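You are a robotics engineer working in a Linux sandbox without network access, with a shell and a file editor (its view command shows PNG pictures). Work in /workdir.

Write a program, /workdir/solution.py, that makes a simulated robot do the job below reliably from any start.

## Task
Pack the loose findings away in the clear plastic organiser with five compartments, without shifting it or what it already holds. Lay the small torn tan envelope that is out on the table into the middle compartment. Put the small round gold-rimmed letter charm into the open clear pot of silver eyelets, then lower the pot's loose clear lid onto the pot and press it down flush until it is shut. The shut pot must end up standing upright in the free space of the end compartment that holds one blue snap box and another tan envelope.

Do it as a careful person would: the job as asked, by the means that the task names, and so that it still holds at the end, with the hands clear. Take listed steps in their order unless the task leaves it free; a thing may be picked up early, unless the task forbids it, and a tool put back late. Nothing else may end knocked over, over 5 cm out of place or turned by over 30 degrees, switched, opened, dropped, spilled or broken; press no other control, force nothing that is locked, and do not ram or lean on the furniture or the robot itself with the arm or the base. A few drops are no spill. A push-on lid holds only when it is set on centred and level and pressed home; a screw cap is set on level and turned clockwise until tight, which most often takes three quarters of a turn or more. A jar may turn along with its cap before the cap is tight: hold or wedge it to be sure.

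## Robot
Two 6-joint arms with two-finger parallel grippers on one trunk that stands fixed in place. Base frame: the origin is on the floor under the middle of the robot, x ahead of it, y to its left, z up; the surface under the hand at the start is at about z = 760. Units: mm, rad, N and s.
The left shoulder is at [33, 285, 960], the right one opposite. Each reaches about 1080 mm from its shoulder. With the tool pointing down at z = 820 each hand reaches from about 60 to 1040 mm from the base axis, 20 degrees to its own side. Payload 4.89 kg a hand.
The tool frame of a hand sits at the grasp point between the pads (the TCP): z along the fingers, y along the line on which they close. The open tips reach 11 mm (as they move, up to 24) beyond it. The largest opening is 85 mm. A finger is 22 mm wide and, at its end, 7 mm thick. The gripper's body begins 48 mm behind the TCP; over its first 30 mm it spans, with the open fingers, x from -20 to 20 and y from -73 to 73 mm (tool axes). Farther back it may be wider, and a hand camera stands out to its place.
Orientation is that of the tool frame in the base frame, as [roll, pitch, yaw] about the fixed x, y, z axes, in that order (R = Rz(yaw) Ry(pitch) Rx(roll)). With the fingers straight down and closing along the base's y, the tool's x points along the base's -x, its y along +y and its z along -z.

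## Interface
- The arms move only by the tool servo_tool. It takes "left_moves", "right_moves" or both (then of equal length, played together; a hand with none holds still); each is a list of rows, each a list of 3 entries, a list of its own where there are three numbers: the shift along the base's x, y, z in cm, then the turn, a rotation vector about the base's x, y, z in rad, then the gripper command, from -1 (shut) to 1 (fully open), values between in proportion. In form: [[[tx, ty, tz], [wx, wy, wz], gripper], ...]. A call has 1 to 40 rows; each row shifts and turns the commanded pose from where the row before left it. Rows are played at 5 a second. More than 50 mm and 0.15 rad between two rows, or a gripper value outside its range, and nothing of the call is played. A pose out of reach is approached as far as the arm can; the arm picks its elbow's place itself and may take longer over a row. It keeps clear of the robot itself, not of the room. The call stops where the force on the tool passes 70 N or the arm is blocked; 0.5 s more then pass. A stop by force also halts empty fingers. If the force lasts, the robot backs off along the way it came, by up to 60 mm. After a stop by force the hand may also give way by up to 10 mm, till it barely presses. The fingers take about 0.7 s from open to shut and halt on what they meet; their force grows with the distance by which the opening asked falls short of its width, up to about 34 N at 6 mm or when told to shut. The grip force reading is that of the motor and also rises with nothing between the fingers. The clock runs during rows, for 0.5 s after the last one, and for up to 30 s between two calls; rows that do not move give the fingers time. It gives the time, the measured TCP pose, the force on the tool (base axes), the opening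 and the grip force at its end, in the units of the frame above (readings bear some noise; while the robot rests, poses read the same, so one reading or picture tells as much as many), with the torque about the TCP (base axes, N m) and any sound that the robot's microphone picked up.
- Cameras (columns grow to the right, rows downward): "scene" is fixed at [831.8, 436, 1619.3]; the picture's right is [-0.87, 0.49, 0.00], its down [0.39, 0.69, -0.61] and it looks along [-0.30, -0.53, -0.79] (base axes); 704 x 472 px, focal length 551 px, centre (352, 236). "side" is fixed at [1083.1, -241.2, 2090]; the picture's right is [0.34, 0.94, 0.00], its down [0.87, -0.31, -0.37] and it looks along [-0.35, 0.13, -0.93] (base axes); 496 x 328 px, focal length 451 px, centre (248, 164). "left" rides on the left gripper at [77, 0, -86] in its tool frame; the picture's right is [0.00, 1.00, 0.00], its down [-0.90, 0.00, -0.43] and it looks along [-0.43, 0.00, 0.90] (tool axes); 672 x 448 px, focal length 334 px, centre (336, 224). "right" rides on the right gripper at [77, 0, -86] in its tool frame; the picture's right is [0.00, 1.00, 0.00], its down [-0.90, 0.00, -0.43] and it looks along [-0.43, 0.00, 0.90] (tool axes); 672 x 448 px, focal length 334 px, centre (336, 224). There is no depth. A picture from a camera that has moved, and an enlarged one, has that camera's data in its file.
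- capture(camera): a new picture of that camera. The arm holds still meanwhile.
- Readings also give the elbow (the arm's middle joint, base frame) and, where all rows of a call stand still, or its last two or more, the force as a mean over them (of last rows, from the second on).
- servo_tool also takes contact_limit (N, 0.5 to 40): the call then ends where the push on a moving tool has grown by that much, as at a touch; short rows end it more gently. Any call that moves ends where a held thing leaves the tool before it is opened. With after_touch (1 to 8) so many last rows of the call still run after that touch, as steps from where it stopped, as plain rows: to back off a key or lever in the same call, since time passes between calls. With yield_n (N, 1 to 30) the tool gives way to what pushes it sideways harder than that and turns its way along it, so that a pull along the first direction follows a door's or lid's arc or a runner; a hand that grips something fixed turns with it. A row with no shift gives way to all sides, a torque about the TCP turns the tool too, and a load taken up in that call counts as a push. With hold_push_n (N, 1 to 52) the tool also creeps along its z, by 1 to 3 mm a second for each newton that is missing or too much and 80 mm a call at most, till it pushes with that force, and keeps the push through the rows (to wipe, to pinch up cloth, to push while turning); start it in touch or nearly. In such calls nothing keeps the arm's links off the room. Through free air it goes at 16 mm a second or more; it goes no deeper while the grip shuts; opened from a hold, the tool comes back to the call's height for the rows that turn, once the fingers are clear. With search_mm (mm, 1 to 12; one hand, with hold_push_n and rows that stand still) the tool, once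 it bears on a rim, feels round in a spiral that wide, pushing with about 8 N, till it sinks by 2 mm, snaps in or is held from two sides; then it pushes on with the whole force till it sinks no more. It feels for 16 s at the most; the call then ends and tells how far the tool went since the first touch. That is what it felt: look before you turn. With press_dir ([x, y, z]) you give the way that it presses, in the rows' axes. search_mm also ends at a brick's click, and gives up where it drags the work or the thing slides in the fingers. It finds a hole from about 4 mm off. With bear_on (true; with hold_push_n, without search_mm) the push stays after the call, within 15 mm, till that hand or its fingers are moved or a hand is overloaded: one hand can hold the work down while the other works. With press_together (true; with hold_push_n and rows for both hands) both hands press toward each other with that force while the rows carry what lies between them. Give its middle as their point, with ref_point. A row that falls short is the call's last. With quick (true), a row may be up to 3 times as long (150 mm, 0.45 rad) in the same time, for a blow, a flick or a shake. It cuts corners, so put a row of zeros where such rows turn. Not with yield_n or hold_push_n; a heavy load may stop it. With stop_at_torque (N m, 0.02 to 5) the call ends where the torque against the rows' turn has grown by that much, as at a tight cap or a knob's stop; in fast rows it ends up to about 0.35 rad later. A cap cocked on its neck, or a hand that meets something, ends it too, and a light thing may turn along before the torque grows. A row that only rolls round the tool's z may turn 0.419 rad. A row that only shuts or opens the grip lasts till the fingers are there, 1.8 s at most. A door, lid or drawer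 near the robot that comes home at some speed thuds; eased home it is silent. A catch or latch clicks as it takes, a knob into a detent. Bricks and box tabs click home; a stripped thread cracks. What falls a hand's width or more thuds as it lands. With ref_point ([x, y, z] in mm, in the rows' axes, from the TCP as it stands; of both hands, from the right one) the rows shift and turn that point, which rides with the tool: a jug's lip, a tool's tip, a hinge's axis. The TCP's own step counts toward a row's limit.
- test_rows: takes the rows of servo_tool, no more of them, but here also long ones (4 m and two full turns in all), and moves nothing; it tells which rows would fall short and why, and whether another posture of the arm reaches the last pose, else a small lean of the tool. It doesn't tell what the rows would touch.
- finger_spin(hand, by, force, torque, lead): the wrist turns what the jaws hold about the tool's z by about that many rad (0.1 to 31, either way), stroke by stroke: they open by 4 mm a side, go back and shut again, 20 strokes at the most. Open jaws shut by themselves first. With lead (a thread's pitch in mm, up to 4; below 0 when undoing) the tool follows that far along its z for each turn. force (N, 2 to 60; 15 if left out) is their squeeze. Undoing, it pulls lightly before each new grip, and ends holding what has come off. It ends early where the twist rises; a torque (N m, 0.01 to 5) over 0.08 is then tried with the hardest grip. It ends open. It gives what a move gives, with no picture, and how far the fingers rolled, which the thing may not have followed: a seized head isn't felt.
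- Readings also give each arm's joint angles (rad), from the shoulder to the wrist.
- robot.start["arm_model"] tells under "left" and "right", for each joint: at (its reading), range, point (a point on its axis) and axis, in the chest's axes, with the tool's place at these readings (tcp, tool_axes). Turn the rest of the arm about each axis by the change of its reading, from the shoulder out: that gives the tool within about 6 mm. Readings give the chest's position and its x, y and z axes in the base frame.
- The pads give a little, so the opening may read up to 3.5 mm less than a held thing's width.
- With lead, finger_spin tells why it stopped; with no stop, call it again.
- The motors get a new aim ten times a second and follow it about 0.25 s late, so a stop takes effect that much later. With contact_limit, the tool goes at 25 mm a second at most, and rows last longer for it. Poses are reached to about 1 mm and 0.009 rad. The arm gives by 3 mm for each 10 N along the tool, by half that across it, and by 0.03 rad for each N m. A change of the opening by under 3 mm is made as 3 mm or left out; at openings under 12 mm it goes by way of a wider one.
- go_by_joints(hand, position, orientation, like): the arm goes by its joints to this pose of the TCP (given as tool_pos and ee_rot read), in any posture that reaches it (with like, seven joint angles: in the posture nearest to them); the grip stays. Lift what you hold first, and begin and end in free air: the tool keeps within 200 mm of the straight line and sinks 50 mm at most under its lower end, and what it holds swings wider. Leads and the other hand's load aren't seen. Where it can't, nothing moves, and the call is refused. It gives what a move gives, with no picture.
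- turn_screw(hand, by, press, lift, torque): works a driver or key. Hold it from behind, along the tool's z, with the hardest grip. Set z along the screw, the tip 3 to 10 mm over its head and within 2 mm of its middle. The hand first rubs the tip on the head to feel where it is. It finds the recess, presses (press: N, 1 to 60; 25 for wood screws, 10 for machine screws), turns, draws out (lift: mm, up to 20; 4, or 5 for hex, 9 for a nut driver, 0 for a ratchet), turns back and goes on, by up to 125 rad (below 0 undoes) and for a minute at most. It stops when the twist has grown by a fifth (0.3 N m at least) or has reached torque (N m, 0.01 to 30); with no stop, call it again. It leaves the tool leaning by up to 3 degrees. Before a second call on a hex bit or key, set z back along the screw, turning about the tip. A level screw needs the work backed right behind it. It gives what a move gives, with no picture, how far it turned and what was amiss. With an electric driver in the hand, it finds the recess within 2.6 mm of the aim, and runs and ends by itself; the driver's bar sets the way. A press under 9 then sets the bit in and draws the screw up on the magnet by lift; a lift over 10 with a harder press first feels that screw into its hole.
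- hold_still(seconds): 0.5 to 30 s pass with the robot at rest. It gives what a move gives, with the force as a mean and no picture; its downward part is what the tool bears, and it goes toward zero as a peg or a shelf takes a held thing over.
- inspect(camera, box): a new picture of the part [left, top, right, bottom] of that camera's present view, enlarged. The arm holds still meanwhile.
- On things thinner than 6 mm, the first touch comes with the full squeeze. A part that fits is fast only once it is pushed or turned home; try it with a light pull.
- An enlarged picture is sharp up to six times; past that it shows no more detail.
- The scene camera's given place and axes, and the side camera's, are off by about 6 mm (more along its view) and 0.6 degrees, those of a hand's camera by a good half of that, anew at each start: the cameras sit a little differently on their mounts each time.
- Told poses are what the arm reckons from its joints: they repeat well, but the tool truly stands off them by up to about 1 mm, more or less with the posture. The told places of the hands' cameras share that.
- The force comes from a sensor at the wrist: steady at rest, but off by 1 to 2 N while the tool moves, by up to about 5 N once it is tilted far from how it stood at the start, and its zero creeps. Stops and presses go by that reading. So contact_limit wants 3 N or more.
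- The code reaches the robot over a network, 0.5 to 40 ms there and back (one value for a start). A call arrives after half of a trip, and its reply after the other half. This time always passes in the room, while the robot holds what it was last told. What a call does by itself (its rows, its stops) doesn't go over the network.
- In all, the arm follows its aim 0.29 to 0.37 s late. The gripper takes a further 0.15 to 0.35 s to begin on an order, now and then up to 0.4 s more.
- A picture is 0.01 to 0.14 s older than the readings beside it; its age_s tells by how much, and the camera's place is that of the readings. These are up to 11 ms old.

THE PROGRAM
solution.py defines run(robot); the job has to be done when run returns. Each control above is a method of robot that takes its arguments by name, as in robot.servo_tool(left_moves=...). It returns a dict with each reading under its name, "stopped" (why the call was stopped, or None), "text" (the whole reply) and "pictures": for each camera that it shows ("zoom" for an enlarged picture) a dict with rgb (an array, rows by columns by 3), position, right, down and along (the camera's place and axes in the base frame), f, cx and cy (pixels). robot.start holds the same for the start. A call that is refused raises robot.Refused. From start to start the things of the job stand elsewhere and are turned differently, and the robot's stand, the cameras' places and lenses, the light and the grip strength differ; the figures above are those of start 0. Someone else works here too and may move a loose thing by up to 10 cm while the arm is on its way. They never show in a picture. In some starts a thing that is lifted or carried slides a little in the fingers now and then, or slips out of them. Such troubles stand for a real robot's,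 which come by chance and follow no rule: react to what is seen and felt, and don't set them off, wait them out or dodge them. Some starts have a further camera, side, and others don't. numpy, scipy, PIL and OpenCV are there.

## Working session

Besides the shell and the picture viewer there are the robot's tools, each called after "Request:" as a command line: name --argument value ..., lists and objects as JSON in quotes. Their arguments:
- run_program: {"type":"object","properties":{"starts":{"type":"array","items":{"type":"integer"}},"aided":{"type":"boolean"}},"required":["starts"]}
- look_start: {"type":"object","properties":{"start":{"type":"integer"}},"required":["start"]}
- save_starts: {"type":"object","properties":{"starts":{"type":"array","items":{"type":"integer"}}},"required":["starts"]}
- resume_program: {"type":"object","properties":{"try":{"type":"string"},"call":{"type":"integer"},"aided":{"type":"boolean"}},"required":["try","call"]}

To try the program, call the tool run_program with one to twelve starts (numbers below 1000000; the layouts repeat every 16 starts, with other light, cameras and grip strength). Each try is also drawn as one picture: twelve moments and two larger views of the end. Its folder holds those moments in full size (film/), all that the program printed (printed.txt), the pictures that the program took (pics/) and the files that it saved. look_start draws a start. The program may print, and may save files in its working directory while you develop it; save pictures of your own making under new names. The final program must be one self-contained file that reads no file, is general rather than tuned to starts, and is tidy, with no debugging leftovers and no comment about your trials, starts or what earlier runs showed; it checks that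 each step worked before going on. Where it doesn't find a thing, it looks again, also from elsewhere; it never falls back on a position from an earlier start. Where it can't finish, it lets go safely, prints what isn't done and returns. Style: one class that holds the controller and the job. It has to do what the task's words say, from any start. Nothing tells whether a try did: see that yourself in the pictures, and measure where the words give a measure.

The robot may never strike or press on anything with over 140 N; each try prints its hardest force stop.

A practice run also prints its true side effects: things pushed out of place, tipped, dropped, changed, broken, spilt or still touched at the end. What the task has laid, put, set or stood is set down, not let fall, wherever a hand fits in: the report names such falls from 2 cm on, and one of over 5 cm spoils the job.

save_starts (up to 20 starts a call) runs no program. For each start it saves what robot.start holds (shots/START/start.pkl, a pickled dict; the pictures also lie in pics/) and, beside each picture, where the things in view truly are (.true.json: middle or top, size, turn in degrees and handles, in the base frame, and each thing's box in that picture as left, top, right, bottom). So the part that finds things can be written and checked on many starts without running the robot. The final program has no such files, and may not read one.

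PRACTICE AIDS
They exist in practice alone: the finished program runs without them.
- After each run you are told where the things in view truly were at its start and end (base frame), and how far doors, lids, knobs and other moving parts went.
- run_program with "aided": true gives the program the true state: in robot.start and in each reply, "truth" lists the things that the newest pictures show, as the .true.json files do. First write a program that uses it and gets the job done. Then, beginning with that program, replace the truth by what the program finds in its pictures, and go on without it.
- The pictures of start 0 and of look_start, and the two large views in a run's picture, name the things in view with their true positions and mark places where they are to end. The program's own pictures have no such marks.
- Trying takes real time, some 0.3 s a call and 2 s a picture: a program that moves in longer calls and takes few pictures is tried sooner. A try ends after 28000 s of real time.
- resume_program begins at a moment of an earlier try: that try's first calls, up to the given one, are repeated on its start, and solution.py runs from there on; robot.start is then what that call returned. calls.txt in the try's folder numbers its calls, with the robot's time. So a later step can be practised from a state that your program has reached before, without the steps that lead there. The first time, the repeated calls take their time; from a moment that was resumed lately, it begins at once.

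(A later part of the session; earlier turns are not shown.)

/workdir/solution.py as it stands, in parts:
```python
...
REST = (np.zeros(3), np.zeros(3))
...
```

```bash
cd /workdir && sed -n 420,740p dev/main.py
```

```text
            template = np.float32(inside / inside.sum() - band / band.sum())
            score = cv2.matchTemplate(tan, template, cv2.TM_CCORR)
            row, column = np.unravel_index(np.argmax(score), score.shape)
            found.append((score[row, column], *grid[row + 80, column + 80], heading, face))
        score, *place = max(found)
        return np.array(place), score

    def line_picture(self, pic, point, blur):
        per_mm = pic['f'] / np.linalg.norm(point[:3] - pic['origin'])
        return cv2.GaussianBlur(np.log(pic['rgb'].astype(np.float32).mean(-1) + 4), (0, 0), blur * per_mm)

    def line_scores(self, pic, grey, points, poses):
        """How much brighter points of a part are than their two sides; a pose is x, y, z and two slopes."""
        poses = np.atleast_2d(poses)
        tilts = Rotation.from_rotvec(np.c_[poses[:, 4], -poses[:, 3], np.zeros(len(poses))]).as_matrix()
        pixels = self.project(pic, points[:, None] @ tilts.transpose(0, 2, 1) + poses[:, None, :3])
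        inner, middle, outer = ndimage.map_coordinates(grey, [pixels[..., 1], pixels[..., 0]],
                                                       order=1, mode='nearest')
        return np.tanh((middle - (inner + outer) / 2) / 0.15).mean(-1)

    @staticmethod
    def ring_points(rings, count=120):
        """Points just inside, on and just outside the rings."""
        angle = np.linspace(0, 2 * math.pi, count, endpoint=False)
        way = np.c_[np.cos(angle), np.sin(angle), np.zeros(count)]
        return np.array([np.vstack([way * (r + side) + [0, 0, z] for r, z in rings])
                         for side in (-0.9, 0, 0.9)])

    def fit_rings(self, pic, rings, guess, within, free):
        """Pose and score of a clear round part; the first `free` entries of the pose are fitted."""
        soft, sharp = (self.line_picture(pic, guess, blur) for blur in (0.35, 0.2))
        few, many = self.ring_points(rings, 24), self.ring_points(rings)
        steps = np.arange(-within, within + 0.01, 0.7)
        ahead = self.spin(self.yaw())[:, 0]
        heights, slopes = ((1, -2, -5), np.arange(-0.3, 0.31, 0.05)) if free == 5 else ((0,), (0,))
        offsets = itertools.product(steps, steps, heights, slopes)
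        seeds = np.r_[guess[:3], 0, 0] + [(x, y, z, *ahead * slope) for x, y, z, slope in offsets]
        unit, fits = np.diag([1, 1, 1, 0.04, 0.04])[:free], []
        simplex = np.vstack([np.zeros(free), 0.5 * np.eye(free)])
        options = dict(initial_simplex=simplex, xatol=0.03, fatol=1e-3)
        batches = np.array_split(seeds, len(seeds) // 500 + 1)
        rough = np.concatenate([self.line_scores(pic, soft, few, batch) for batch in batches])
        for seed in seeds[np.argsort(-rough)[:8]]:
            fit = minimize(lambda v: -self.line_scores(pic, sharp, many, seed + v @ unit)[0], simplex[0],
                           method='Nelder-Mead', options=options)
            fits.append((seed + fit.x @ unit, -fit.fun))
        return max(fits, key=lambda fit: fit[1])

    def tab_heading(self, pic, lid):
        outline = np.vstack([np.linspace(a, b, 10) for a, b in zip(TAB_OUTLINE, TAB_OUTLINE[1:])])
        grey = self.line_picture(pic, lid, 0.4)
        headings, scores = np.radians(np.arange(-180, 180, 2)), []
        for heading in headings:
            points = np.array([np.c_[outline @ self.spin(heading).T * grow, np.full(len(outline), -0.7)]
                               for grow in (0.95, 1, 1.05)])
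            scores.append(self.line_scores(pic, grey, points, lid)[0])
        return headings[np.argmax(ndimage.gaussian_filter1d(np.array(scores), 1.5, mode='wrap'))]

    def recognise(self, pic, kind, xy):
        """The exact place of the thing if the close picture shows it at xy, else None."""
        if kind == 'envelope':
            place, score = self.fit_envelope(pic, xy, TABLE + THINGS[kind].seen_at)
            expected = kind in self.places and np.linalg.norm(place[:2] - self.places[kind][:2]) < 40
            return place if score > (0.55 if expected else 0.7) else None
        if kind == 'charm':
            middle, score = self.best_spot(pic, kind, xy, TABLE + THINGS[kind].seen_at, 5)
            return np.r_[middle, 0] if score > 0.3 else None
        top, within = (TABLE + LID_HEIGHT, 5) if kind == 'lid' else (TABLE + SHUT_HEIGHT, 20)
        lid, score = self.fit_rings(pic, LID_RINGS, np.r_[xy[:2], top], within, 3)
        if score > 0.4:
            return np.r_[lid[:2], self.tab_heading(pic, lid)]
        if kind == 'pot':
            pot, score = self.fit_rings(pic, COLLAR_RING, np.r_[xy[:2], top], within, 2)
            if score > 0.45:
                return np.r_[pot[:2], math.nan]       # open: no tab to give it a heading
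        return None

    # ------------------------------------------------------------------ the organiser

    def spot_organiser(self, pic, xy, half, headings):
        """Score and frame of the best match for the colours of the snap boxes and their neighbours."""
        colours, grid, in_view = self.plan(pic, xy, BOX_TOP, half)
        red, green, blue = np.moveaxis(colours, -1, 0)
        classes = dict(navy=np.clip((-self.warmth(colours) - 0.06) / 0.12, 0, 1) * (red < 0.7),
                       red=np.clip((red / green - 1.1) / 0.2, 0, 1) * (green < 1.25 * blue),
                       tan=self.tan(colours) * (green > 1.2 * blue))
        classes['bare'] = np.clip(1 - sum(classes.values()), 0, 1)
        classes = {name: cv2.blur(np.float32(part * in_view), (3, 3))[::2, ::2]
                   for name, part in classes.items()}
        offsets, found = np.stack(np.mgrid[-110:111:2, -110:111:2], -1), []
        for heading in headings:
            u, v = np.moveaxis(offsets @ self.spin(heading), -1, 0)
            total = 0
            for name, u0, u1, v0, v1 in PRINT:
                patch = np.float32((u >= u0) & (u <= u1) & (v >= v0) & (v <= v1))
                share = cv2.filter2D(classes[name], -1, patch / patch.sum(), borderType=cv2.BORDER_CONSTANT)
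                total = total + np.log(np.maximum(share, 0) + 0.01) / len(PRINT)
            top = np.unravel_index(np.argmax(total), total.shape)
            found.append((math.exp(total[top]), *grid[::2, ::2][top], heading))
        score, *frame = max(found)
        return score, np.array(frame)

    def fit_box(self, pic, frame):
        """The organiser's frame from the snap box's front edge and white line, or None."""
        scale = 8
        for within, turns in ((9, np.arange(-6, 7, 1.5)), (2, np.arange(-1.5, 1.6, 0.3))):
            found = []
            for heading in frame[2] + np.radians(turns):
                middle = frame[:2] + self.spin(heading) @ [20, -10]
                grey = self.plan(pic, middle, BOX_TOP, (34, 26), scale, heading)[0].mean(-1)
                grey /= np.percentile(grey, 95)
                across = np.median(grey[18 * scale:62 * scale], axis=0)
                ridge = -ndimage.gaussian_filter1d(across, 0.4 * scale, order=2) * scale ** 2
                v, line = self.peak(ridge[(36 - within) * scale:(36 + within) * scale])
                v = v / scale - within
                along = np.percentile(grey[:, int((10 + v) * scale):int((34 + v) * scale)], 25, axis=1)
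                fall = -ndimage.gaussian_filter1d(along, 0.3 * scale, order=1) * scale
                u, edge = self.peak(fall[(14 - within) * scale:(14 + within) * scale])
                corner = frame[:2] + self.spin(heading) @ [u / scale - within, v]
                found.append((line * edge, *corner, heading))
            index, _ = self.peak(np.array(found)[:, 0])
            strength, *frame = (np.interp(index, np.arange(len(found)), column) for column in zip(*found))
            frame = np.array(frame)
        return frame if strength > 0.4 else None

    def calibrate(self):
        """Measures how the camera sits on the hand at work, and the organiser's frame with it."""
        side, heading, views = SIDE[self.hand], self.frame[2], []
        self.jaws(85)
        for x, y, height, yaw in ((-10, 0, 200, 0), (5, 0, 90, 0), (-20, 0, 110, 1.3), (-20, 0, 190, 1.3),
                                  (-20, 0, 190, -1.3), (-20, 0, 110, -1.3), (-10, 45 * side, 130, 0),
                                  (-25, -8, 90, 0)):
            yaw = float(np.clip(heading + yaw, -MAX_YAW, MAX_YAW))
            self.travel(self.from_organiser([x, y]), TABLE + height, yaw)
            middle = self.from_organiser([20, -10])
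            pic = self.picture(middle, BOX_TOP, 48 if views else 110)
            if not views:
                headings = heading + np.radians(np.arange(-15, 16, 3))
                _, self.frame = self.spot_organiser(pic, middle, 110, headings)
            frame = self.fit_box(pic, self.frame)
            if frame is not None:
                self.frame = frame if not views else self.frame
                line = [frame[:2], frame[:2] + self.spin(frame[2]) @ [50, 0]]
                views.append((pic, self.project(pic, np.c_[line, [BOX_TOP] * 2])))
        if len(views) < 6:
            raise RuntimeError('the snap box in the end compartment is not to be made out')

        def misses(values):
            out = []
            for pic, pixels in views:
                near, far = self.on_level(self.mounted(pic, values[:6]), pixels, BOX_TOP)
                out += [*(near - values[6:8]), 0.5 * ((far - near) @ self.spin(values[8]))[1]]
            return np.r_[np.array(out) / 0.15, values[:3] / 5, values[3:6] / 0.008]

        units = [1, 1, 1, 0.003, 0.003, 0.003, 1, 1, 0.003]
        fit = least_squares(misses, np.r_[np.zeros(6), self.frame], loss='soft_l1', f_scale=2, x_scale=units)
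        if np.median(abs(fit.fun)) > 2.5:
            raise RuntimeError('the views of the snap box disagree')
        self.mount[self.hand] = fit.x[:6]
        self.frame = self.frames[self.hand] = fit.x[6:]

    def measure_gap(self):
        """The middle of the free space between the front wall and the snap box."""
        heading = self.frame[2]
        pic = self.look_down(self.from_organiser([0, END_BAY]), BOX_TOP, 62, heading, 28, WALL_TOP + 18)
        frame = self.fit_box(pic, self.frame)
        if frame is None:
            raise RuntimeError('the snap box in the end compartment is not to be made out')
        self.frame = self.frames[self.hand] = frame
        spot = self.from_organiser([FRONT_WALL, END_BAY])
        pic = self.look_down(spot, WALL_TOP, 30, heading, 28, WALL_TOP + 18)
        along = np.median(self.plan(pic, spot, WALL_TOP, (5, 14), 10, heading)[0].mean(-1), axis=1)
        index, _ = self.peak(ndimage.gaussian_filter1d(along, 2, order=1)[35:])
        wall = FRONT_WALL + index / 10 - 1.5
        if -wall < LID_RADIUS + POT_RADIUS:
            raise RuntimeError('the free space in the end compartment is too short for the pot')
        return self.from_organiser([(wall + LID_RADIUS - POT_RADIUS + POT_TILT * SHUT_HEIGHT) / 2, END_BAY])

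    # ------------------------------------------------------------------ searching

    def scan(self, xy):
        """Looks over the table from high up; gives the pictures with the areas that they map."""
        self.travel(xy, HIGH, 0)
        middles = [self.xy() + [35, 180 * side] for side in (-1, 1)]
        return [(self.picture(middle, TABLE, np.array([170, 185])), middle, (170, 215)) for middle in middles]

    def candidates(self, views, kind):
        """Places outside the organiser that look like the thing, the likeliest first."""
        found = []
        for pic, middle, half in views:
            colours, grid, in_view = self.plan(pic, middle, TABLE + THINGS[kind].seen_at, half)
            score = self.likeness(kind, colours)
            good = (score == ndimage.maximum_filter(score, 25)) & (score > THINGS[kind].likeness)
            good &= ndimage.minimum_filter(in_view, 25, mode='constant') & self.accessible(grid)
            found += [(value, *xy) for value, xy in zip(score[good], grid[good])]
        spots = []
        for _, *xy in sorted(found, reverse=True):
            near = min(np.linalg.norm(xy - shoulder) for shoulder in self.shoulder.values()) < REACH + 40
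            if near and all(np.linalg.norm(xy - spot) > 25 for spot in spots):
                spots.append(np.array(xy))
        return spots[:3]

    def survey(self, offset=(0, 0)):
        """Looks over the whole table with both hands, for the organiser and the loose things."""
        views = []
        for hand in ('right', 'left'):
            self.use(hand)
            for x in (465, 735):
                views += self.scan([x + offset[0], (170 + offset[1]) * SIDE[hand]])
        if not self.frames:
            headings = np.radians(np.arange(-180, 180, 10))
            matches = [self.spot_organiser(*view, headings) for view in views]
            score, frame = max(matches, key=lambda match: match[0])
            if score < 0.15:
                raise LookupError('the organiser is nowhere to be seen')
            self.frame = frame
        self.hints = {kind: self.candidates(views, kind) for kind in THINGS}
        maps = [self.plan(pic, middle, TABLE, half) for pic, middle, half in views]
        self.clutter = np.vstack([grid[self.busy(colours) & in_view] for colours, grid, in_view in maps])

    def examine(self, kind, xy, tips):
        """Looks round xy from this height; gives the thing's exact place and the picture, or None."""
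        z = TABLE + THINGS[kind].seen_at
        for within in (50, 25, 25):
            yaw = 0.0
            if self.load:         # keep the load beside the organiser, not over it
                yaws = sorted(np.arange(-MAX_YAW, MAX_YAW + 0.01, 0.25), key=abs)
                yaw = max(yaws, key=lambda yaw: min(self.room(self.lookout(xy, yaw)), 46))
            pic = self.look_down(xy, z, within + 30, yaw, tips=tips)
            middle, score = self.best_spot(pic, kind, xy, z, within)
            if score < THINGS[kind].likeness or not self.accessible(middle):
                return None
            if np.linalg.norm(middle - xy[:2]) < 12:
                pic = self.picture(middle, z, 48)
                place = self.recognise(pic, kind, middle)
                return None if place is None else (place, pic)
            xy = middle
        return None

    def guesses(self, kind):
        """Where to look for a thing, and from how high: at its last place, round that, all over."""
        if kind in self.places:
            last = self.places[kind][:2]
            around = [last + self.spin(angle) @ [80, 0] for angle in np.arange(6) * math.pi / 3]
            yield from ((spot, CLEAR) for spot in [last, *filter(self.accessible, around)])
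        else:
            yield from ((spot, HIGH) for spot in self.hints[kind])
        if not self.load:
            for offset in ((0, 0), (-50, 110)):
                self.survey(offset)
                yield from ((spot, HIGH) for spot in self.hints[kind])

    def locate(self, kind, usual, *then):
        """Finds a thing, with a hand that also reaches the spots where it is to go."""
        for guess, tips in self.guesses(kind):
            if not self.load:
                self.choose_hand(usual, guess, *then)
            found = self.examine(kind, guess, tips)
            if found and tips == HIGH:
                found = self.examine(kind, found[0], CLEAR)
            if found:
                self.places[kind] = found[0]
                self.clutter = self.clutter[np.linalg.norm(self.clutter - found[0][:2], axis=1) > 60]
                return found
        self.places.pop(kind, None)
        raise LookupError(f'the {kind} is nowhere to be seen')

    # ------------------------------------------------------------------ handling

    def wall_room(self, grip, xy, yaw):
        """How far the parts of the hand keep from the organiser as it takes this grip."""
        linkage = 17 if grip.hang else 34         # how far it stands out at the height of the walls
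        parts = [(u, v) for u in (-16, 0, 16) for v in np.linspace(-1, 1, 15) * (grip.opening / 2 + linkage)]
        return self.room(xy[:2] + parts @ self.spin(yaw).T)

    def crowding(self, pic, grip, place, yaw):
        """How much is in the way of the open fingers: other things, the walls, what they met before."""
        colours, grid, in_view = self.plan(pic, place, TABLE + 5, 50)
        u, v = abs(np.moveaxis((grid - place[:2]) @ self.spin(yaw), -1, 0))
        under = (self.busy(colours) & in_view)[(u < 14) & (abs(v - grip.opening / 2 - 8) < 7)].mean()
        walls = np.maximum(8 - self.wall_room(grip, place, yaw), 0).sum()
        tried = sum(abs(self.wrap(old[2] - yaw, math.pi)) < 0.15
                    for old in self.blocked if np.linalg.norm(old[:2] - place[:2]) < 10)
        return 3 * under + walls + 2 * tried

    def best_yaw(self, pic, grip, place, options):
        """Of options (yaw, cost) the yaw at which the open fingers are freest round the thing."""
        options = [(self.wrap(yaw), cost) for yaw, cost in options]
        return min((cost + 0.05 * abs(yaw) + self.crowding(pic, grip, place, yaw), yaw)
                   for yaw, cost in options if abs(yaw) <= MAX_YAW)[1]

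    def hover(self, grip, xy, yaw, roll=0.0):
        """Brings the fingers above xy, or as little beside it as the walls need; gives that spot."""
        beside = [xy[:2] + self.spin(yaw) @ [step, 0] for step in sorted(range(-9, 10), key=abs)]
        xy = next((spot for spot in beside if self.wall_room(grip, spot, yaw).min() > WALL_MARGIN), None)
        if xy is None:
            raise RuntimeError(f'the {grip.kind} is too near the organiser')
        self.jaws(grip.opening)
        self.travel(xy, CLEAR, yaw)
        self.lean = np.array([roll, 0, 0])
        self.move(xy, WALL_TOP + 6)
        if np.linalg.norm(self.xy() - xy) > 2.5:
            raise RuntimeError(f'the {grip.kind} is out of reach')
        return xy

    def pick(self, grip, xy, yaw, roll=0.0):
        """Pinches a thing, a flat one with the fingertips at the table, and lifts it a little."""
        sink = self.tip_reach(grip.width) - self.tip_reach(grip.opening)
        dip = abs(roll) * (grip.opening / 2 + 7)
        self.blocked.append(np.r_[xy[:2], yaw])
        xy = self.hover(grip, xy, yaw, roll)
        if self.move(xy, TABLE + (grip.hang + sink if grip.hang else 4 + dip), step=5, contact_limit=4):
            raise RuntimeError(f'the fingers met something on the way down to the {grip.kind}')
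        if not grip.hang:
            if not self.shift([0, 0, -15], 15, contact_limit=3) or self.tips() > TABLE + 2.8 + dip:
                raise RuntimeError(f'no bare table was felt beside the {grip.kind}')
            overhang = max(TABLE + dip - 1 - self.tips(), 0)      # of the lower finger, at the table's edge
            self.shift([0, 0, overhang + sink - 0.5 - abs(roll) * (grip.opening - grip.width) / 2])
            self.felt_table = self.tips() - sink
        self.blocked.pop()
        try:
```

```bash
cd /workdir && sed -n 740,1032p dev/main.py
```

```text
        try:
            self.jaws(grip.width + 4)             # so that the fingers meet it gently
            self.jaws(grip.squeeze)
            if abs(self.width() - grip.width) > grip.slack or not self.gripping():
                raise RuntimeError(f'the fingers missed the {grip.kind}')
        except RuntimeError:
            self.jaws(grip.opening)               # nothing is to ride up between them
            raise
        self.load, self.refuge = grip, np.r_[xy[:2], yaw]
        self.move(tips=SKIM + grip.hang + dip, step=10)

    def release(self, extra=7):
        """Opens the fingers a little and rises straight up."""
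        self.places[self.load.kind], self.load = self.xy(), None
        self.jaws(self.width() + extra)
        self.move(tips=max(self.tips(), CLEAR), step=20)
        self.lean = np.zeros(3)

    def let_go(self):
        """Sets a load down where the table is known to be free, and brings the hand up."""
        self.lean = np.zeros(3)
        if self.load:
            pot = self.places.get('pot')
            if self.load.kind != 'pot' and pot is not None and np.linalg.norm(self.refuge[:2] - pot[:2]) < 60:
                self.refuge[:2] = self.barest(pot, 80, self.clutter)
            self.carry(self.refuge, self.refuge[2])
            self.move(tips=TABLE + self.load.hang - 1, step=3, contact_limit=3)
            self.release()
        elif self.hand:
            self.move(tips=max(self.tips(), CLEAR))

    def held_lid(self):
        """Pose of the lid in the fingers, with or without the pot, and the picture of it."""
        above = SHUT_HEIGHT - self.load.hang if self.load.hang else LID_HEIGHT
        guess = np.r_[self.xy(), self.tips() + above]
        pic = self.picture(guess, guess[2], 36)
        lid, score = self.fit_rings(pic, LID_RINGS, guess, 4, 5)
        if score < 0.6:
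            raise RuntimeError('the lid is not to be made out in the fingers')
        return lid, pic

    def level_lid(self, slope=(0, 0)):
        """Leans the hand until the lid in it has this slope; gives its pose and the picture."""
        for _ in range(4):
            lid, pic = self.held_lid()
            excess = (lid[3:] - slope) @ self.spin(self.yaw())
            if np.hypot(*excess) < 0.03:
                return lid, pic
            self.lean = self.lean + [-excess[1], excess[0], 0]
            if np.linalg.norm(self.lean) > 0.2:
                break
            self.move()
        raise RuntimeError('the lid sits askew in the fingers')

    def bring_near_pot(self, yaw):
        way = self.xy() - self.places['pot'][:2]
        self.carry(self.places['pot'][:2] + way * min(70 / np.linalg.norm(way), 1), yaw)

    def bring_over_pot(self, yaw):
        """Carries the load to straight above the open pot, which may have been moved meanwhile."""
        pot = self.places['pot']
        for _ in range(3):
            self.carry(pot, yaw, CARRY)
            top = np.r_[pot[:2], TABLE + SHUT_HEIGHT]
            seen, score = self.fit_rings(self.picture(top, top[2], 40), COLLAR_RING, top, 3, 2)
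            if score > 0.35 and np.linalg.norm(seen[:2] - pot[:2]) < 2:
                return pot[:2]
            last, (pot, pic) = pot, self.locate('pot', self.hand)
            if np.linalg.norm(pot[:2] - last[:2]) < 1.5:
                self.carry(pot, yaw, CARRY)
                return pot[:2]
        raise RuntimeError('the pot does not stay where it was seen')

    # ------------------------------------------------------------------ the job

    def envelope_in_bay(self):
        """Whether the envelope lies in the middle compartment."""
        spot = self.from_organiser(MIDDLE_BAY)
        yaw = self.wrap(self.frame[2] - SIDE[self.hand] * math.pi / 2, math.pi + 0.2)
        pic = self.look_down(spot, FLOOR + 8, 75, yaw, 15, CLEAR + 40)
        middle, _ = self.best_spot(pic, 'envelope', spot, FLOOR + 8, 45)
        place, score = self.fit_envelope(pic, middle, FLOOR + 8)
        return score > 0.55 and abs(self.to_organiser(place)[1] - MIDDLE_BAY[1]) < 12

    def slide_envelope(self, place, body):
        """Slides the envelope under the shut fingertips toward where the table is barest."""
        pic = self.look_down(place, TABLE, 110, 0, 70, CLEAR + 80)
        colours, grid, in_view = self.plan(pic, place, TABLE, 110)
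        others = grid[self.busy(colours) & in_view & (np.linalg.norm(grid - place[:2], axis=-1) > 36)]
        goal = self.barest(place, 55, others)
        yaw = self.best_yaw(pic, FINGERTIPS, body, [(self.frame[2] + k * math.pi / 2, 0) for k in range(4)])
        spot = self.hover(FINGERTIPS, body, yaw)
        if not self.move(spot, TABLE - 1, step=5, contact_limit=3) or self.tips() > TABLE + 15:
            raise RuntimeError('the envelope is not felt under the fingertips')
        self.play([REST] * 3 + [(np.r_[goal - place[:2], 0] / 9, np.zeros(3))] * 9, hold_push_n=5)
        self.move(tips=CLEAR)
        self.places['envelope'] = goal

    def pick_envelope(self):
        """Takes the envelope squarely; one that lies hemmed in is first slid clear."""
        for slides in range(3):
            place, pic = self.locate('envelope', 'left', self.from_organiser(MIDDLE_BAY))
            body = place[:2] + self.spin(place[2]) @ [6, 0]
            if place[3] > 0:
                grip, aim, square = ENVELOPE_ENDS, place[:2], place[2] + math.pi / 2
            else:
                grip, aim, square = ENVELOPE_SIDES, body, place[2]
            yaw = self.best_yaw(pic, grip, aim, [(square, 0), (square + math.pi, 0)])
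            if slides == 2 or self.crowding(pic, grip, aim, yaw) < 1.7:
                return self.pick(grip, aim, yaw, ENVELOPE_ROLL * math.sin(yaw - place[2]))
            self.slide_envelope(place, body)

    def stow_envelope(self):
        if 'envelope' in self.places and self.room(self.places['envelope']) < 30 and self.envelope_in_bay():
            return
        self.pick_envelope()
        yaws = [self.wrap(self.frame[2] + turn) for turn in (math.pi / 2, -math.pi / 2)]
        lengthwise = min(yaws, key=lambda yaw: abs(yaw - self.yaw()))
        self.carry(self.from_organiser([FORECOURT, MIDDLE_BAY[1]]), lengthwise)
        z = self.tips() + 4
        held, score = self.fit_envelope(self.picture(self.xy(), z, 44), self.xy(), z)
        outline = held[:2] + ENVELOPE_OUTLINE * [1, held[3]] @ self.spin(held[2]).T
        across = self.to_organiser(outline)[:, 1] - self.to_organiser(self.xy())[1]
        aside = (across.min() + across.max()) / 2
        if score < 0.55 or np.ptp(across) > BAY_WIDTH - 2.5 or abs(aside) > (4 if held[3] > 0 else 10):
            raise RuntimeError('the envelope has slid in the fingers')
        aim = self.from_organiser(MIDDLE_BAY - [0, aside])
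        over_wall = self.rows_to([(None, WALL_TOP + 6, None), (aim, None, None)], 49)[:-1]
        sink = ([0, 0, FLOOR + 18 - (WALL_TOP + 6)], np.zeros(3))
        self.play(over_wall + [sink, REST])
        if self.move(aim, FLOOR + 8, step=5, contact_limit=3) and self.tips() > FLOOR + 14:
            raise RuntimeError('the envelope caught on the way into its compartment')
        self.release(6)
        if not self.envelope_in_bay():
            raise RuntimeError('the envelope is not seen in the middle compartment')

    def charm_in_pot(self):
        pot, pic = self.locate('pot', 'right')
        return self.best_spot(pic, 'charm', pot, TABLE + 14, 15)[1] > 0.2

    def drop_in_charm(self):
        if self.charm_in_pot():
            return
        place, pic = self.locate('charm', 'right', self.places['pot'])
        anyway = [(yaw, 0) for yaw in np.arange(-1.6, 1.61, 0.2)]
        self.pick(CHARM_RIM, place, self.best_yaw(pic, CHARM_RIM, place, anyway))
        self.bring_near_pot(self.yaw())
        self.move(self.bring_over_pot(self.yaw()), self.felt_table + POT_RIM + 2, step=5, contact_limit=3)
        self.release(4)
        if not self.charm_in_pot():
            raise RuntimeError('the charm is not seen in the pot')

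    def seat_lid(self, yaw):
        """Hooks the tilted lid over the rim and draws the pot along, which centres it; then levels it."""
        self.bring_near_pot(yaw)
        pot = self.bring_over_pot(yaw)
        lid, rim = self.level_lid()[0], self.felt_table + POT_RIM
        if abs(lid[2] - self.tips() - LID_HEIGHT - 0.7) > 2.2:
            raise RuntimeError('the lid has slid in the fingers')
        ahead = np.r_[self.spin(self.yaw())[:, 0], 0]
        tilt, still = LID_TILT * np.cross(ahead, [0, 0, 1]), np.zeros(3)
        edge = np.r_[lid[:2], self.tips()] - POT_RADIUS * ahead - self.pose()[0]
        way = np.r_[pot - lid[:2], rim + 3 - self.tips()] - 3.3 * ahead
        self.play([(way / 3, tilt / 3)] * 3 + [REST], ref_point=edge.tolist())
        self.shift([0, 0, -5.5], 5, contact_limit=3)
        draw, level = [(1.5 * ahead, still)] * 3, [(0.4 * ahead, -tilt / 5)] * 5
        self.play([([0, 0, 0.7], still), *draw, *level, REST],
                  ref_point=Rotation.from_rotvec(tilt).apply(edge).tolist())
        if not self.shift([0, 0, -5], 8, contact_limit=3.5) or self.tips() > rim + 1.5:
            raise RuntimeError('the lid does not go onto the pot')
        self.places['pot'] = self.xy()
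        self.play([REST] * 5)                     # the lid settles, so that it does not latch askew
        self.release()

    def press_lid(self, pot):
        """Presses on the middle of the lid with the shut fingers until it snaps."""
        self.jaws(0)
        self.travel(pot, TABLE + SHUT_HEIGHT + 12, 0)
        if not self.shift([0, 0, -17], 10, contact_limit=4):
            self.move(tips=CLEAR)
            raise RuntimeError('the pot is no longer under the fingers')
        for force in (18, 28):
            self.play([REST] * 12, hold_push_n=force)
            if self.snapped:
                break
        self.move(tips=CLEAR)

    def pick_by_lid(self, grip, place, pic):
        """Takes the lid, or the shut pot, with the fingers clear of the lid's tab."""
        across_tab = [(place[2] + back + turn, abs(turn) + back)
                      for back in (0, math.pi) for turn in np.arange(-3, 4) * 0.2]
        self.pick(grip, place, self.best_yaw(pic, grip, place, across_tab))

    def check_pot(self):
        """The pot's place and picture; a lid that lies askew on it is taken off."""
        pot, pic = self.locate('pot', 'right')
        lid, score = self.fit_rings(pic, LID_RINGS, np.r_[pot[:2], TABLE + SHUT_HEIGHT + 2], 13, 5)
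        if score > 0.4 and np.hypot(*lid[3:]) > 0.055:
            self.pick_by_lid(LID_ON_POT, np.r_[lid[:2], self.tab_heading(pic, lid)], pic)
            self.load = LID_RIM
            raise RuntimeError('the lid lay askew on the pot')
        return pot, pic

    def shut_pot(self):
        pot, pic = self.check_pot()
        if math.isnan(pot[2]):
            self.snapped = False
            self.pick_by_lid(LID_RIM, *self.locate('lid', 'right', pot))
            anyway = [(yaw, 0.1 * abs(yaw - self.frame[2])) for yaw in np.arange(-1.6, 1.61, 0.2)]
            self.seat_lid(self.best_yaw(pic, POT_TOP, pot, anyway))
            pot, _ = self.check_pot()
            if math.isnan(pot[2]):
                raise RuntimeError('the lid is not seen on the pot')
        self.press_lid(pot)

    def pot_in_bay(self):
        """Whether the shut pot stands upright on the floor of the end compartment."""
        top = np.r_[self.from_organiser([FRONT_WALL / 2, END_BAY]), FLOOR + SHUT_HEIGHT]
        lid, score = self.fit_rings(self.look_down(top, top[2], 40, self.frame[2], 10), LID_RINGS, top, 6, 5)
        return score > 0.4 and lid[2] < top[2] + 6 and np.hypot(*lid[3:]) < 0.1

    def stow_pot(self):
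        if self.room(self.places.get('pot', np.zeros(2))) < 30 and self.pot_in_bay():
            return
        if not self.snapped:
            self.shut_pot()
        self.choose_hand('right', self.from_organiser([0, END_BAY]))
        spot = self.measure_gap()
        pot, pic = self.locate('pot', self.hand, spot)
        if math.isnan(pot[2]):
            self.snapped = False
            raise RuntimeError('the pot is open')
        self.pick_by_lid(POT_TOP, pot, pic)
        yaw = self.wrap(self.frame[2] + self.yaw() - pot[2])      # with the tab over the snap box
        if abs(yaw) > MAX_YAW:
            self.refuge[2] -= math.copysign(1.6, self.wrap(pot[2] - self.frame[2]))
            raise RuntimeError('the pot has to be turned and gripped anew')
        self.carry(self.from_organiser([FORECOURT, END_BAY]), yaw)
        slope = -POT_TILT * self.spin(self.frame[2])[:, 0]
        self.lean = np.cross(np.r_[slope @ self.spin(yaw), 0], [0, 0, 1])
        self.move()
        lid, pic = self.level_lid(slope)
        grey, below = self.line_picture(pic, lid, 0.2), lid - np.outer([0, 0.4, 0.8, 1.2], [0, 0, 1, 0, 0])
        if self.line_scores(pic, grey, self.ring_points(COLLAR_RING), below).max() < 0.25:
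            self.load, self.snapped = LID_RIM, False
            raise RuntimeError('the lid came off the pot')
        if lid[2] - self.tips() < SHUT_HEIGHT - POT_TOP.hang - 2:
            raise RuntimeError('the pot has slid in the fingers')
        aim = self.xy() + spot - lid[:2] + self.spin(self.frame[2]) @ [3, 0]       # well clear of the wall
        self.carry(aim, yaw)
        if self.move(aim, WALL_TOP + 2.5, step=5, contact_limit=3):
            raise RuntimeError('the pot caught on the way into its compartment')
        lid, _ = self.held_lid()
        if np.hypot(*lid[3:] - slope) > 0.045 or np.linalg.norm(spot - lid[:2]) > 6:
            raise RuntimeError('the pot has slid in the fingers')
        foot = SHUT_HEIGHT / 2 * (lid[3:] - slope)
        self.settle(self.xy() + spot - lid[:2] - foot, np.array([0.35, 1.2]), self.frame[2])
        self.release(6)
        if not self.pot_in_bay():
            raise RuntimeError('the pot is not seen standing in the end compartment')

    def attempt(self, step, what):
        """Carries a step out, anew after any trouble; tells whether it is done."""
        searches = 0
        for _ in range(TRIES):
            try:
                self.let_go()
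                step()
                return True
            except (RuntimeError, LookupError, ValueError, self.robot.Refused) as trouble:
                print(f'{what}: {trouble}')
                searches += isinstance(trouble, LookupError)
                if searches == SEARCHES:
                    break
        return False

    def run(self):
        steps = {'find the organiser': (self.survey, None),
                 'lay the envelope into the middle compartment': (self.stow_envelope, 'find the organiser'),
                 'put the charm into the pot': (self.drop_in_charm, 'find the organiser'),
                 'shut the pot': (self.shut_pot, 'put the charm into the pot'),
                 'stand the pot in the end compartment': (self.stow_pot, 'shut the pot')}
        done = {None}
        for what, (step, needs) in steps.items():
            if needs in done and self.attempt(step, what):
                done.add(what)
        self.attempt(self.park, 'clear the hands')
        left = [what for what in steps if what not in done]
        print('Not done: ' + '; '.join(left) if left else 'All is packed.')


def run(robot):
    Packer(robot).run()
```

```bash
cd /workdir && cat dev/x12.py dev/x9.py; echo ----; cat dev/dbg.py; echo ----; sed -n 95,160p runs/067_start154/calls.txt | cut -c1-170
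```

```text
import numpy as np, math
def run(robot):
    s=robot.start; g=44/42.5-1; Z=[0,0,0]
    def say(tag,r): print(tag,r['clock'],'tips',round(r['right_tool_pos'][2]-760-(math.sqrt(57.5**2-(r['right_width']/2-5.5)**2)-33.3),2),'F',r['right_force'],r['right_width'],r['stopped'],'SNAP' if 'snap' in r['text'] else '')
    def tr():
        o=robot.inspect(camera='right',box=[226,200,446,347]); print([(t['centre'],t['tilt'],t['foot_top_z']) for t in o.get('truth',[]) if 'eyelet pot' in t['name']])
    say('start',s)
    r=robot.servo_tool(right_moves=[[[0,0,-0.5/N],Z,g]]*N+[[Z,Z,g]],contact_limit=LIM); say('down',r)
    if UP: r=robot.servo_tool(right_moves=[[[0,0,UP/10],Z,g],[Z,Z,g]]); say('up',r)
    if HOLD: r=robot.hold_still(seconds=1); say('hold',r); tr()
    g=(r['right_width']+7)/42.5-1
    r=robot.servo_tool(right_moves=[[Z,Z,g]]*3); say('open',r); tr()

def run(robot):
    pics={h:robot.capture(camera=h)['pictures'][h] for h in SIDE}
    st=dict(robot.hold_still(seconds=0.5)); st['pictures']=pics
    st['arm_model']={h:{'point':[[60,420*SIDE[h],0]]} for h in SIDE}; st['chest position']=[0,0,960]
    robot.start=st
    self=Packer(robot); self.survey()
    print(self.attempt(self.shut_pot,'shut'))
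    print(self.attempt(self.stow_pot,'stow'))
    self.park()
----

# ---- development logging
import functools, time as _time
_log=open('log.txt','w')
def _fmt(v):
    if isinstance(v,dict): return '.'
    if isinstance(v,Grip): return v.kind
    if isinstance(v,(tuple,list)): return '('+' '.join(_fmt(x) for x in v[:6])+')'
    if isinstance(v,np.ndarray): return '['+' '.join(f'{x:.3f}' if abs(x)<0.1 else f'{x:.2f}' for x in v.ravel()[:9])+']'
    if isinstance(v,(float,np.floating)): return f'{v:.2f}'
    return str(v)
def L(*a): _log.write(' '.join(_fmt(x) for x in a)+'\n'); _log.flush()
def _wrap(name,args=True):
    f=getattr(Packer,name)
    @functools.wraps(f)
    def g(self,*a,**k):
        try: r=f(self,*a,**k)
        except Exception as e:
            L(f"{self.state['clock']:.0f}s",name,'RAISED',repr(e)[:120]); raise
        x=[]
        if name=='calibrate': x=[self.hand,self.mount[self.hand],self.frame]
        if name=='survey': x=[self.frame,*[(k,v) for k,v in self.hints.items()]]
        if name in('jaws','settle','shift'): x=[self.xy(),self.tips(),'w',self.width(),self.state[self.hand+'_finger_force'],'F',self.state[self.hand+'_force'][2],'snap' if 'snap' in self.state['text'] else '']
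        if name=='measure_gap': x=[self.frame,self.to_organiser(r)]
        if name=='held_lid': x=['rel',r[0][:3]-np.r_[self.xy(),self.tips()]]
        if name=='shift' and abs(a[0][2])<1e-9: return r
        L(f"{self.state['clock']:.0f}s",name,*([v for v in a if isinstance(v,(str,int,float,np.ndarray,Grip))] if args else []),'->',r,*x); return r
    setattr(Packer,name,g)
for _n in 'check_pot bring_over_pot press_lid calibrate survey jaws settle shift measure_gap held_lid best_spot fit_envelope fit_rings locate best_yaw pick release envelope_in_bay pot_in_bay charm_in_pot'.split(): _wrap(_n)
_wrap('spot_organiser',False)
_play=Packer.play
def _p(self,rows,**o):
    try: return _play(self,rows,**o)
    finally:
        t=[l for l in self.state['text'].split('\n') if 'heard' in l or 'reach' in l or 'left the' in l or 'slid' in l]
        if t: L(f"{self.state['clock']:.0f}s",'TEXT',self.xy(),self.tips(),' | '.join(t)[:200])
Packer.play=_p

def _truth(robot,cams):
    T={}
    for c in cams:
        try: o=robot.capture(camera=c)
        except Exception: continue
        for t in o.get('truth',[]): T[t['name']]=t
    return T
def run(robot):
    aided='truth' in robot.start
    if aided: A=_truth(robot,('scene','side'))
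    p=Packer(robot); p.run()
    if aided:
        p.travel(p.from_organiser([40,40]),1050,0); B=_truth(robot,('scene','side',p.hand)); p.park()
        O=np.array(B['organiser fifth bay']['top']); out=[]
        for n,t in B.items():
            c=np.array(t.get('centre',t.get('top')))
            if n in('eyelet pot','eyelet pot lid','letter charm','torn envelope'): out.append(f"{n.split()[-1]} {(c-O).astype(int).tolist()} t{t.get('tilt')}")
            elif n in A:
                d=c-np.array(A[n].get('centre',A[n].get('top')))
                if abs(d).max()>=1: out.append(f"MOVED {n} {d.astype(int).tolist()}")
        L('END','; '.join(out))
def _note(self,*v):
    x=[]
    if 'truth' in self.robot.start:
        for t in self.robot.capture(camera=self.hand).get('truth',[]):
            if self.load and t['name']=={'envelope':'torn envelope','pot':'eyelet pot','lid':'eyelet pot lid','charm':'letter charm'}[self.load.kind]:
                d=np.array(t['centre'])-np.r_[self.xy(),self.tips()]; x=['TRUE',np.r_[d[:2]@self.spin(self.yaw()),d[2]],t['tilt']]
    L(f"{self.state['clock']:.0f}s",'NOTE',*v,*x)
Packer.note=_note
_carry=Packer.carry
def _c(self,*a):
    _carry(self,*a); L(f"{self.state['clock']:.0f}s",'carry',self.load,self.xy(),self.tips())
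Packer.carry=_c
_ls=Packer.line_scores
def _l(self,pic,grey,points,poses):
    r=_ls(self,pic,grey,points,poses)
    if np.shape(poses)==(4,5): L('COLLAR',r)
    return r
Packer.line_scores=_l
----
95 188.7 s servo_tool
96 190.3 s servo_tool
97 192.3 s servo_tool
98 195.6 s servo_tool
99 197.1 s servo_tool
100 197.1 s inspect
101 198.5 s servo_tool
102 200.4 s servo_tool
103 201.9 s servo_tool
104 205.0 s servo_tool
105 205.0 s inspect
106 205.2 s inspect
107 206.8 s servo_tool
108 207.9 s servo_tool
109 207.9 s inspect
110 208.1 s inspect
111 215.7 s servo_tool
112 215.7 s inspect
113 215.9 s inspect
114 218.9 s servo_tool
115 218.9 s inspect
116 219.1 s inspect
117 221.4 s servo_tool
118 223.1 s servo_tool
119 224.2 s servo_tool
120 227.3 s servo_tool
121 229.1 s servo_tool
122 230.2 s servo_tool
123 231.9 s servo_tool
124 233.6 s servo_tool
125 234.7 s servo_tool
126 237.8 s servo_tool
127 239.7 s servo_tool
128 239.7 s inspect
129 239.8 s inspect
130 241.9 s servo_tool
131 243.8 s servo_tool
132 246.5 s servo_tool
133 248.1 s servo_tool
134 249.8 s servo_tool
135 251.5 s servo_tool
136 253.0 s servo_tool
137 254.3 s servo_tool
138 254.3 s inspect
139 254.5 s inspect
140 259.0 s servo_tool
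141 261.1 s servo_tool
142 263.4 s servo_tool
143 266.6 s servo_tool
144 267.8 s servo_tool
145 268.9 s servo_tool
146 272.3 s servo_tool
147 272.3 s inspect
148 275.5 s servo_tool
149 275.6 s inspect
150 278.5 s servo_tool
151 278.5 s inspect
152 278.6 s inspect
153 281.3 s servo_tool
154 283.0 s servo_tool
155 284.1 s servo_tool
156 286.6 s servo_tool
157 288.3 s servo_tool
158 290.0 s servo_tool
159 291.1 s servo_tool
160 294.3 s servo_tool
```

```bash
cd /workdir && for s in 154 132 124 150 151 156; do echo == $s; awk '/bring_over_pot/{n++} n>=2' runs/067_start$s/log.txt | sed -n 1,26p | grep -E 'shift|jaws|TEXT|held_lid|check_pot|fit_rings' | cut -c1-190 | head -14; done
```

```text
== 154
240s fit_rings [588.40 -313.10 802.46] 4 5 -> ([586.95 -312.79 803.20 -0.004 -0.004] 0.85)
240s held_lid -> ([586.95 -312.79 803.20 -0.004 -0.004] .) rel [-1.45 0.31 5.74]
244s shift 5 -> False [581.70 -312.60] 788.16 w 48.00 20.10 F 0.80 
248s shift 8 -> True [592.80 -312.30] 784.86 w 48.00 20.50 F 1.00 
252s TEXT [592.80 -312.30] 786.21 heard: snap
252s jaws 55.00 -> None [592.80 -312.30] 786.21 w 54.70 0.00 F 0.30 snap
254s fit_rings [586.64 -313.08 789.00] 20 3 -> ([591.56 -311.92 790.86 0.000 0.000] 0.85)
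254s fit_rings [591.56 -311.92 791.00] 13 5 -> ([591.55 -311.90 790.83 0.003 -0.004] 0.85)
254s check_pot -> ([591.56 -311.92 0.000] .)
259s jaws 0 -> None [642.60 -312.20] 840.96 w 0.00 31.20 F 0.30 
263s shift 10 -> True [591.70 -312.50] 789.66 w 0.00 33.20 F 1.10 
278s fit_rings [587.37 -312.91 789.00] 20 3 -> ([592.21 -311.95 791.08 0.000 0.000] 0.86)
281s jaws 58 -> None [641.20 -311.80] 849.03 w 57.60 0.00 F 0.40 
288s jaws 52 -> None [592.70 -312.10] 778.78 w 51.50 0.00 F 0.60 
== 132
248s fit_rings [535.40 -336.20 802.46] 4 5 -> ([535.19 -335.99 802.86 -0.010 -0.001] 0.84)
248s held_lid -> ([535.19 -335.99 802.86 -0.010 -0.001] .) rel [-0.21 0.21 5.40]
252s shift 5 -> False [528.20 -335.60] 788.06 w 48.00 19.50 F 0.00 
256s shift 8 -> True [538.80 -335.60] 785.16 w 48.00 19.30 F 0.50 
259s TEXT [538.80 -335.60] 786.52 heard: snap
259s jaws 55.00 -> None [538.80 -335.60] 786.52 w 55.20 0.10 F -0.10 snap
262s fit_rings [534.36 -334.36 789.00] 20 3 -> ([538.67 -335.35 791.00 0.000 0.000] 0.85)
262s fit_rings [538.67 -335.35 791.00] 13 5 -> ([538.67 -335.32 790.98 0.001 -0.007] 0.85)
262s check_pot -> ([538.67 -335.35 0.000] .)
267s jaws 0 -> None [587.20 -334.90] 840.56 w 0.00 32.60 F -0.30 
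271s shift 10 -> True [538.70 -336.10] 789.76 w 0.00 30.70 F 0.70 
286s fit_rings [535.38 -335.30 789.00] 20 3 -> ([539.35 -335.67 790.99 0.000 0.000] 0.86)
288s jaws 58 -> None [587.00 -334.20] 849.73 w 58.50 0.10 F 0.10 
295s jaws 52 -> None [539.30 -336.40] 778.57 w 52.50 0.10 F 0.40 
== 124
242s fit_rings [504.60 112.50 803.06] 4 5 -> ([504.12 112.20 804.08 -0.012 -0.011] 0.79)
242s held_lid -> ([504.12 112.20 804.08 -0.012 -0.011] .) rel [-0.48 -0.30 6.02]
246s shift 5 -> False [499.40 113.90] 787.36 w 48.00 20.00 F 0.20 
251s shift 8 -> True [509.90 111.30] 784.86 w 48.00 20.60 F 2.00 
254s jaws 55.00 -> None [509.90 111.30] 786.15 w 54.90 0.10 F 0.20 
257s fit_rings [509.50 119.01 789.00] 20 3 -> ([509.59 111.50 791.40 0.000 0.000] 0.83)
257s fit_rings [509.59 111.50 791.00] 13 5 -> ([509.55 111.53 791.31 0.009 -0.005] 0.83)
257s check_pot -> ([509.59 111.50 -0.21] .)
263s jaws 0 -> None [560.10 111.80] 840.86 w 0.00 30.40 F -0.50 
267s shift 10 -> True [509.10 111.30] 789.56 w 0.00 31.80 F 1.30 
270s TEXT [509.30 112.00] 787.66 heard: snap
281s fit_rings [506.87 113.03 789.00] 20 3 -> ([510.01 111.91 790.08 0.000 0.000] 0.83)
284s jaws 58 -> None [559.30 111.60] 849.93 w 57.60 0.00 F 0.10 
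291s jaws 52 -> None [509.80 111.70] 778.90 w 51.60 0.00 F 0.50 
== 150
225s fit_rings [507.50 -217.40 802.66] 4 5 -> ([507.54 -218.22 803.92 -0.001 0.003] 0.87)
225s held_lid -> ([507.54 -218.22 803.92 -0.001 0.003] .) rel [0.036 -0.82 6.26]
229s shift 5 -> False [499.70 -216.80] 787.36 w 48.00 18.80 F 0.90 
233s shift 8 -> True [510.80 -216.50] 784.86 w 48.00 19.50 F 1.10 
236s jaws 55.00 -> None [510.80 -216.40] 786.33 w 54.80 0.10 F 0.50 
239s fit_rings [505.82 -217.42 789.00] 20 3 -> ([511.46 -216.97 792.03 0.000 0.000] 0.83)
239s fit_rings [511.46 -216.97 791.00] 13 5 -> ([511.36 -216.92 791.62 0.030 -0.011] 0.83)
239s check_pot -> ([511.46 -216.97 0.000] .)
245s jaws 0 -> None [559.90 -216.30] 841.16 w 0.00 22.40 F 0.70 
249s shift 10 -> True [511.80 -217.20] 789.56 w 0.00 19.00 F 1.00 
252s TEXT [512.50 -217.10] 787.56 heard: snap
263s fit_rings [505.41 -216.29 789.00] 20 3 -> ([511.37 -217.50 790.29 0.000 0.000] 0.83)
266s jaws 58 -> None [560.90 -217.00] 850.11 w 58.40 0.20 F 0.60 
272s jaws 52 -> None [511.60 -217.70] 778.56 w 52.40 0.10 F 0.60 
== 151
237s jaws 23.20 -> None [454.60 36.00] 788.20 w 22.70 0.00 F 0.40 
240s fit_rings [452.52 35.37 789.00] 20 3 -> ([453.84 33.67 790.67 0.000 0.000] 0.14)
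240s fit_rings [452.52 35.37 789.00] 20 2 -> ([453.82 35.78 789.00 0.000 0.000] 0.90)
242s fit_rings [452.85 34.70 789.00] 20 3 -> ([453.91 37.86 791.49 0.000 0.000] 0.14)
242s fit_rings [452.85 34.70 789.00] 20 2 -> ([453.98 35.86 789.00 0.000 0.000] 0.90)
242s fit_rings [453.98 35.86 791.00] 13 5 -> ([458.47 30.73 789.89 0.15 -0.016] 0.09)
242s check_pot -> ([453.98 35.86 nan] .)
250s fit_rings [603.41 21.10 765.00] 5 3 -> ([602.57 21.27 765.97 0.000 0.000] 0.95)
254s fit_rings [602.75 20.67 765.00] 5 3 -> ([601.87 20.75 765.89 0.000 0.000] 0.85)
256s jaws 58 -> None [650.90 21.20] 850.14 w 58.10 0.10 F 0.90 
263s shift 15 -> True [602.10 20.90] 760.44 w 58.10 0.30 F 1.40 
264s shift -> False [602.10 20.80] 762.14 w 58.10 0.10 F 0.80 
266s jaws 52 -> None [602.20 20.80] 761.00 w 52.10 0.00 F 1.00 
268s jaws 44 -> None [602.10 21.00] 760.57 w 48.10 20.20 F 3.40 
== 156
259s fit_rings [506.20 111.00 802.96] 4 5 -> ([506.13 110.13 802.47 -0.018 -0.008] 0.82)
259s held_lid -> ([506.13 110.13 802.47 -0.018 -0.008] .) rel [-0.070 -0.87 4.52]
263s shift 5 -> False [499.90 112.20] 788.66 w 48.00 20.40 F -0.20 
268s shift 8 -> True [510.50 112.40] 784.96 w 48.00 21.40 F 0.00 
271s jaws 55.00 -> None [510.60 112.50] 786.33 w 54.80 0.00 F -0.40 
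274s fit_rings [509.37 113.81 789.00] 20 3 -> ([510.73 111.16 790.13 0.000 0.000] 0.74)
274s fit_rings [510.73 111.16 791.00] 13 5 -> ([510.77 111.14 790.47 -0.023 0.003] 0.75)
274s check_pot -> ([510.73 111.16 0.035] .)
280s jaws 0 -> None [559.50 112.20] 841.16 w 0.00 23.90 F -0.50 
284s shift 10 -> True [510.50 111.20] 790.16 w 0.00 25.80 F 0.50 
287s TEXT [511.10 111.70] 788.06 heard: snap
298s fit_rings [510.41 117.58 789.00] 20 3 -> ([510.82 111.65 788.87 0.000 0.000] 0.76)
301s jaws 58 -> None [559.30 111.40] 849.44 w 58.10 0.10 F -0.40 
308s jaws 52 -> None [511.20 111.40] 779.26 w 51.90 0.10 F -0.20 
```

```bash
cd /workdir && cat > dev/x13.py <<'EOF'
import numpy as np, math
def run(robot):
    s=robot.start; g=44/42.5-1; Z=[0,0,0]
    def say(tag,r): print(tag,r['clock'],'tips',round(r['right_tool_pos'][2]-760-(math.sqrt(57.5**2-(r['right_width']/2-5.5)**2)-33.3),2),'F',r['right_force'],r['right_width'],r['stopped'],'SNAP' if 'snap' in r['text'] else '')
    def tr():
        o=robot.inspect(camera='right',box=[226,200,446,347]); print([(t['centre'],t['tilt'],t['foot_top_z']) for t in o.get('truth',[]) if 'eyelet pot' in t['name']])
    r=robot.servo_tool(right_moves=[[[0,0,-0.5/8],Z,g]]*8+[[Z,Z,g]],contact_limit=3.5); say('down',r)
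    if REST: r=robot.servo_tool(right_moves=[[Z,Z,g]]*5); say('rest',r)
    if UP: r=robot.servo_tool(right_moves=[[[0,0,UP/10],Z,g],[Z,Z,g]]); say('up',r)
    if HOLD: r=robot.hold_still(seconds=HOLD); say('hold',r)
    for w in OPEN:
        g=w/42.5-1
        r=robot.servo_tool(right_moves=[[Z,Z,g]]*3); say('open',r)
    tr()
EOF
(cat dev/x13.py; echo "REST,UP,HOLD,OPEN=1,0,0,[55]") > solution.py
```

```text
(no output)
```

Request:
resume_program --try "067_start154" --call 132 --aided true

```text
start 154: the program ran to its end; ended at 252 s after 4 calls; force stops 0; side effects: none; picture: runs/068_start154/film.png
truly, at the start (base frame, mm): torn envelope middle [600.0, 350.0, 765.0], turned -121.0 degrees; organiser third bay top [848.0, 99.0, 762.0], turned -90.0 degrees; letter charm middle [815.0, -83.0, 761.0], turned -112.0 degrees; eyelet pot middle [589.0, -313.0, 773.0], turned -18.0 degrees; organiser fifth bay top [848.0, -9.0, 762.0], turned -90.0 degrees; gem jar lid middle [779.0, 153.0, 782.0], turned -90.0 degrees; brass button middle [786.0, 225.0, 774.0], turned -70.0 degrees; navy button middle [787.0, 211.0, 774.0], turned -70.0 degrees; eyelet pot lid middle [653.0, 20.0, 762.0], turned -90.0 degrees; purple gem jar middle [792.0, 153.0, 782.0], turned -90.0 degrees; green button middle [799.0, 232.0, 774.0], turned -70.0 degrees; brad box middle [800.0, 212.0, 767.0], turned -90.0 degrees; maroon button middle [810.0, 231.0, 774.0], turned -70.0 degrees; cream button middle [811.0, 212.0, 774.0], turned -70.0 degrees; topaz gem jar middle [812.0, 153.0, 782.0], turned -90.0 degrees; black button middle [821.0, 231.0, 773.0], turned -70.0 degrees
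truly, at the end (base frame, mm): torn envelope middle [836.0, 99.0, 769.0], turned -89.0 degrees; organiser third bay top [848.0, 99.0, 762.0], turned -90.0 degrees; letter charm middle [590.0, -312.0, 775.0], turned -102.0 degrees; eyelet pot middle [592.0, -312.0, 773.0], turned -17.0 degrees; organiser fifth bay top [848.0, -9.0, 762.0], turned -90.0 degrees; eyelet pot lid middle [595.0, -312.0, 787.0], turned -92.0 degrees; setting mat middle [830.0, -235.0, 761.0], turned -89.0 degrees; eyelet dish middle [850.0, -430.0, 772.0], turned -90.0 degrees; blue leather blank middle [985.0, -308.0, 761.0], turned -59.0 degrees; pewter flower snap box middle [855.0, -12.0, 773.0], turned -90.0 degrees; sorting dish middle [985.0, -430.0, 772.0], turned -90.0 degrees; gold star snap box middle [807.0, 45.0, 773.0], turned -91.0 degrees; red leather blank middle [999.0, -234.0, 761.0], turned -98.0 degrees; tan leather blank middle [985.0, -175.0, 761.0], turned -77.0 degrees; bead scale middle [850.0, -660.0, 769.0], turned -90.0 degrees; moonstone envelope middle [899.0, -11.0, 777.0], turned -90.0 degrees
truly, parts that move: teal setter grip slides from 0 (shut) to 40 (open) mm: -0 at the start, -0 to -0 on the way, -0 at the end; yellow setter grip slides from 0 (shut) to 40 (open) mm: -0 at the start, -0 to -0 on the way, -0 at the end; organiser lid turns from 0 (shut) to 144 (open) degrees: 144.1 at the start, 144.1 to 144.1 on the way, 144.1 at the end; bead scale tare button slides from 0 (shut) to 2 (open) mm: -0 at the start, -0 to -0 on the way, -0 at the end
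down 248.1 tips 24.96 F [0.0, -0.3, 1.1] 48.0 stopped in row 5 (right hand): the force on the tool changed by as much as was asked; the commanded pose now lies on the row's line, as far along as the tool got 
rest 249.8 tips 25.06 F [-0.1, -0.1, 0.7] 48.0 None 
open 251.5 tips 26.31 F [-0.3, -0.4, 0.3] 54.7 None SNAP
[([592.0, -312.0, 773.0], 0, [760.0, 787.0]), ([595.0, -312.0, 787.0], 0, [785.0, 790.0])]
```

```bash
cd /workdir && (cat dev/x13.py; echo "REST,UP,HOLD,OPEN=0,0.8,0,[55]") > solution.py
```

```text
(no output)
```

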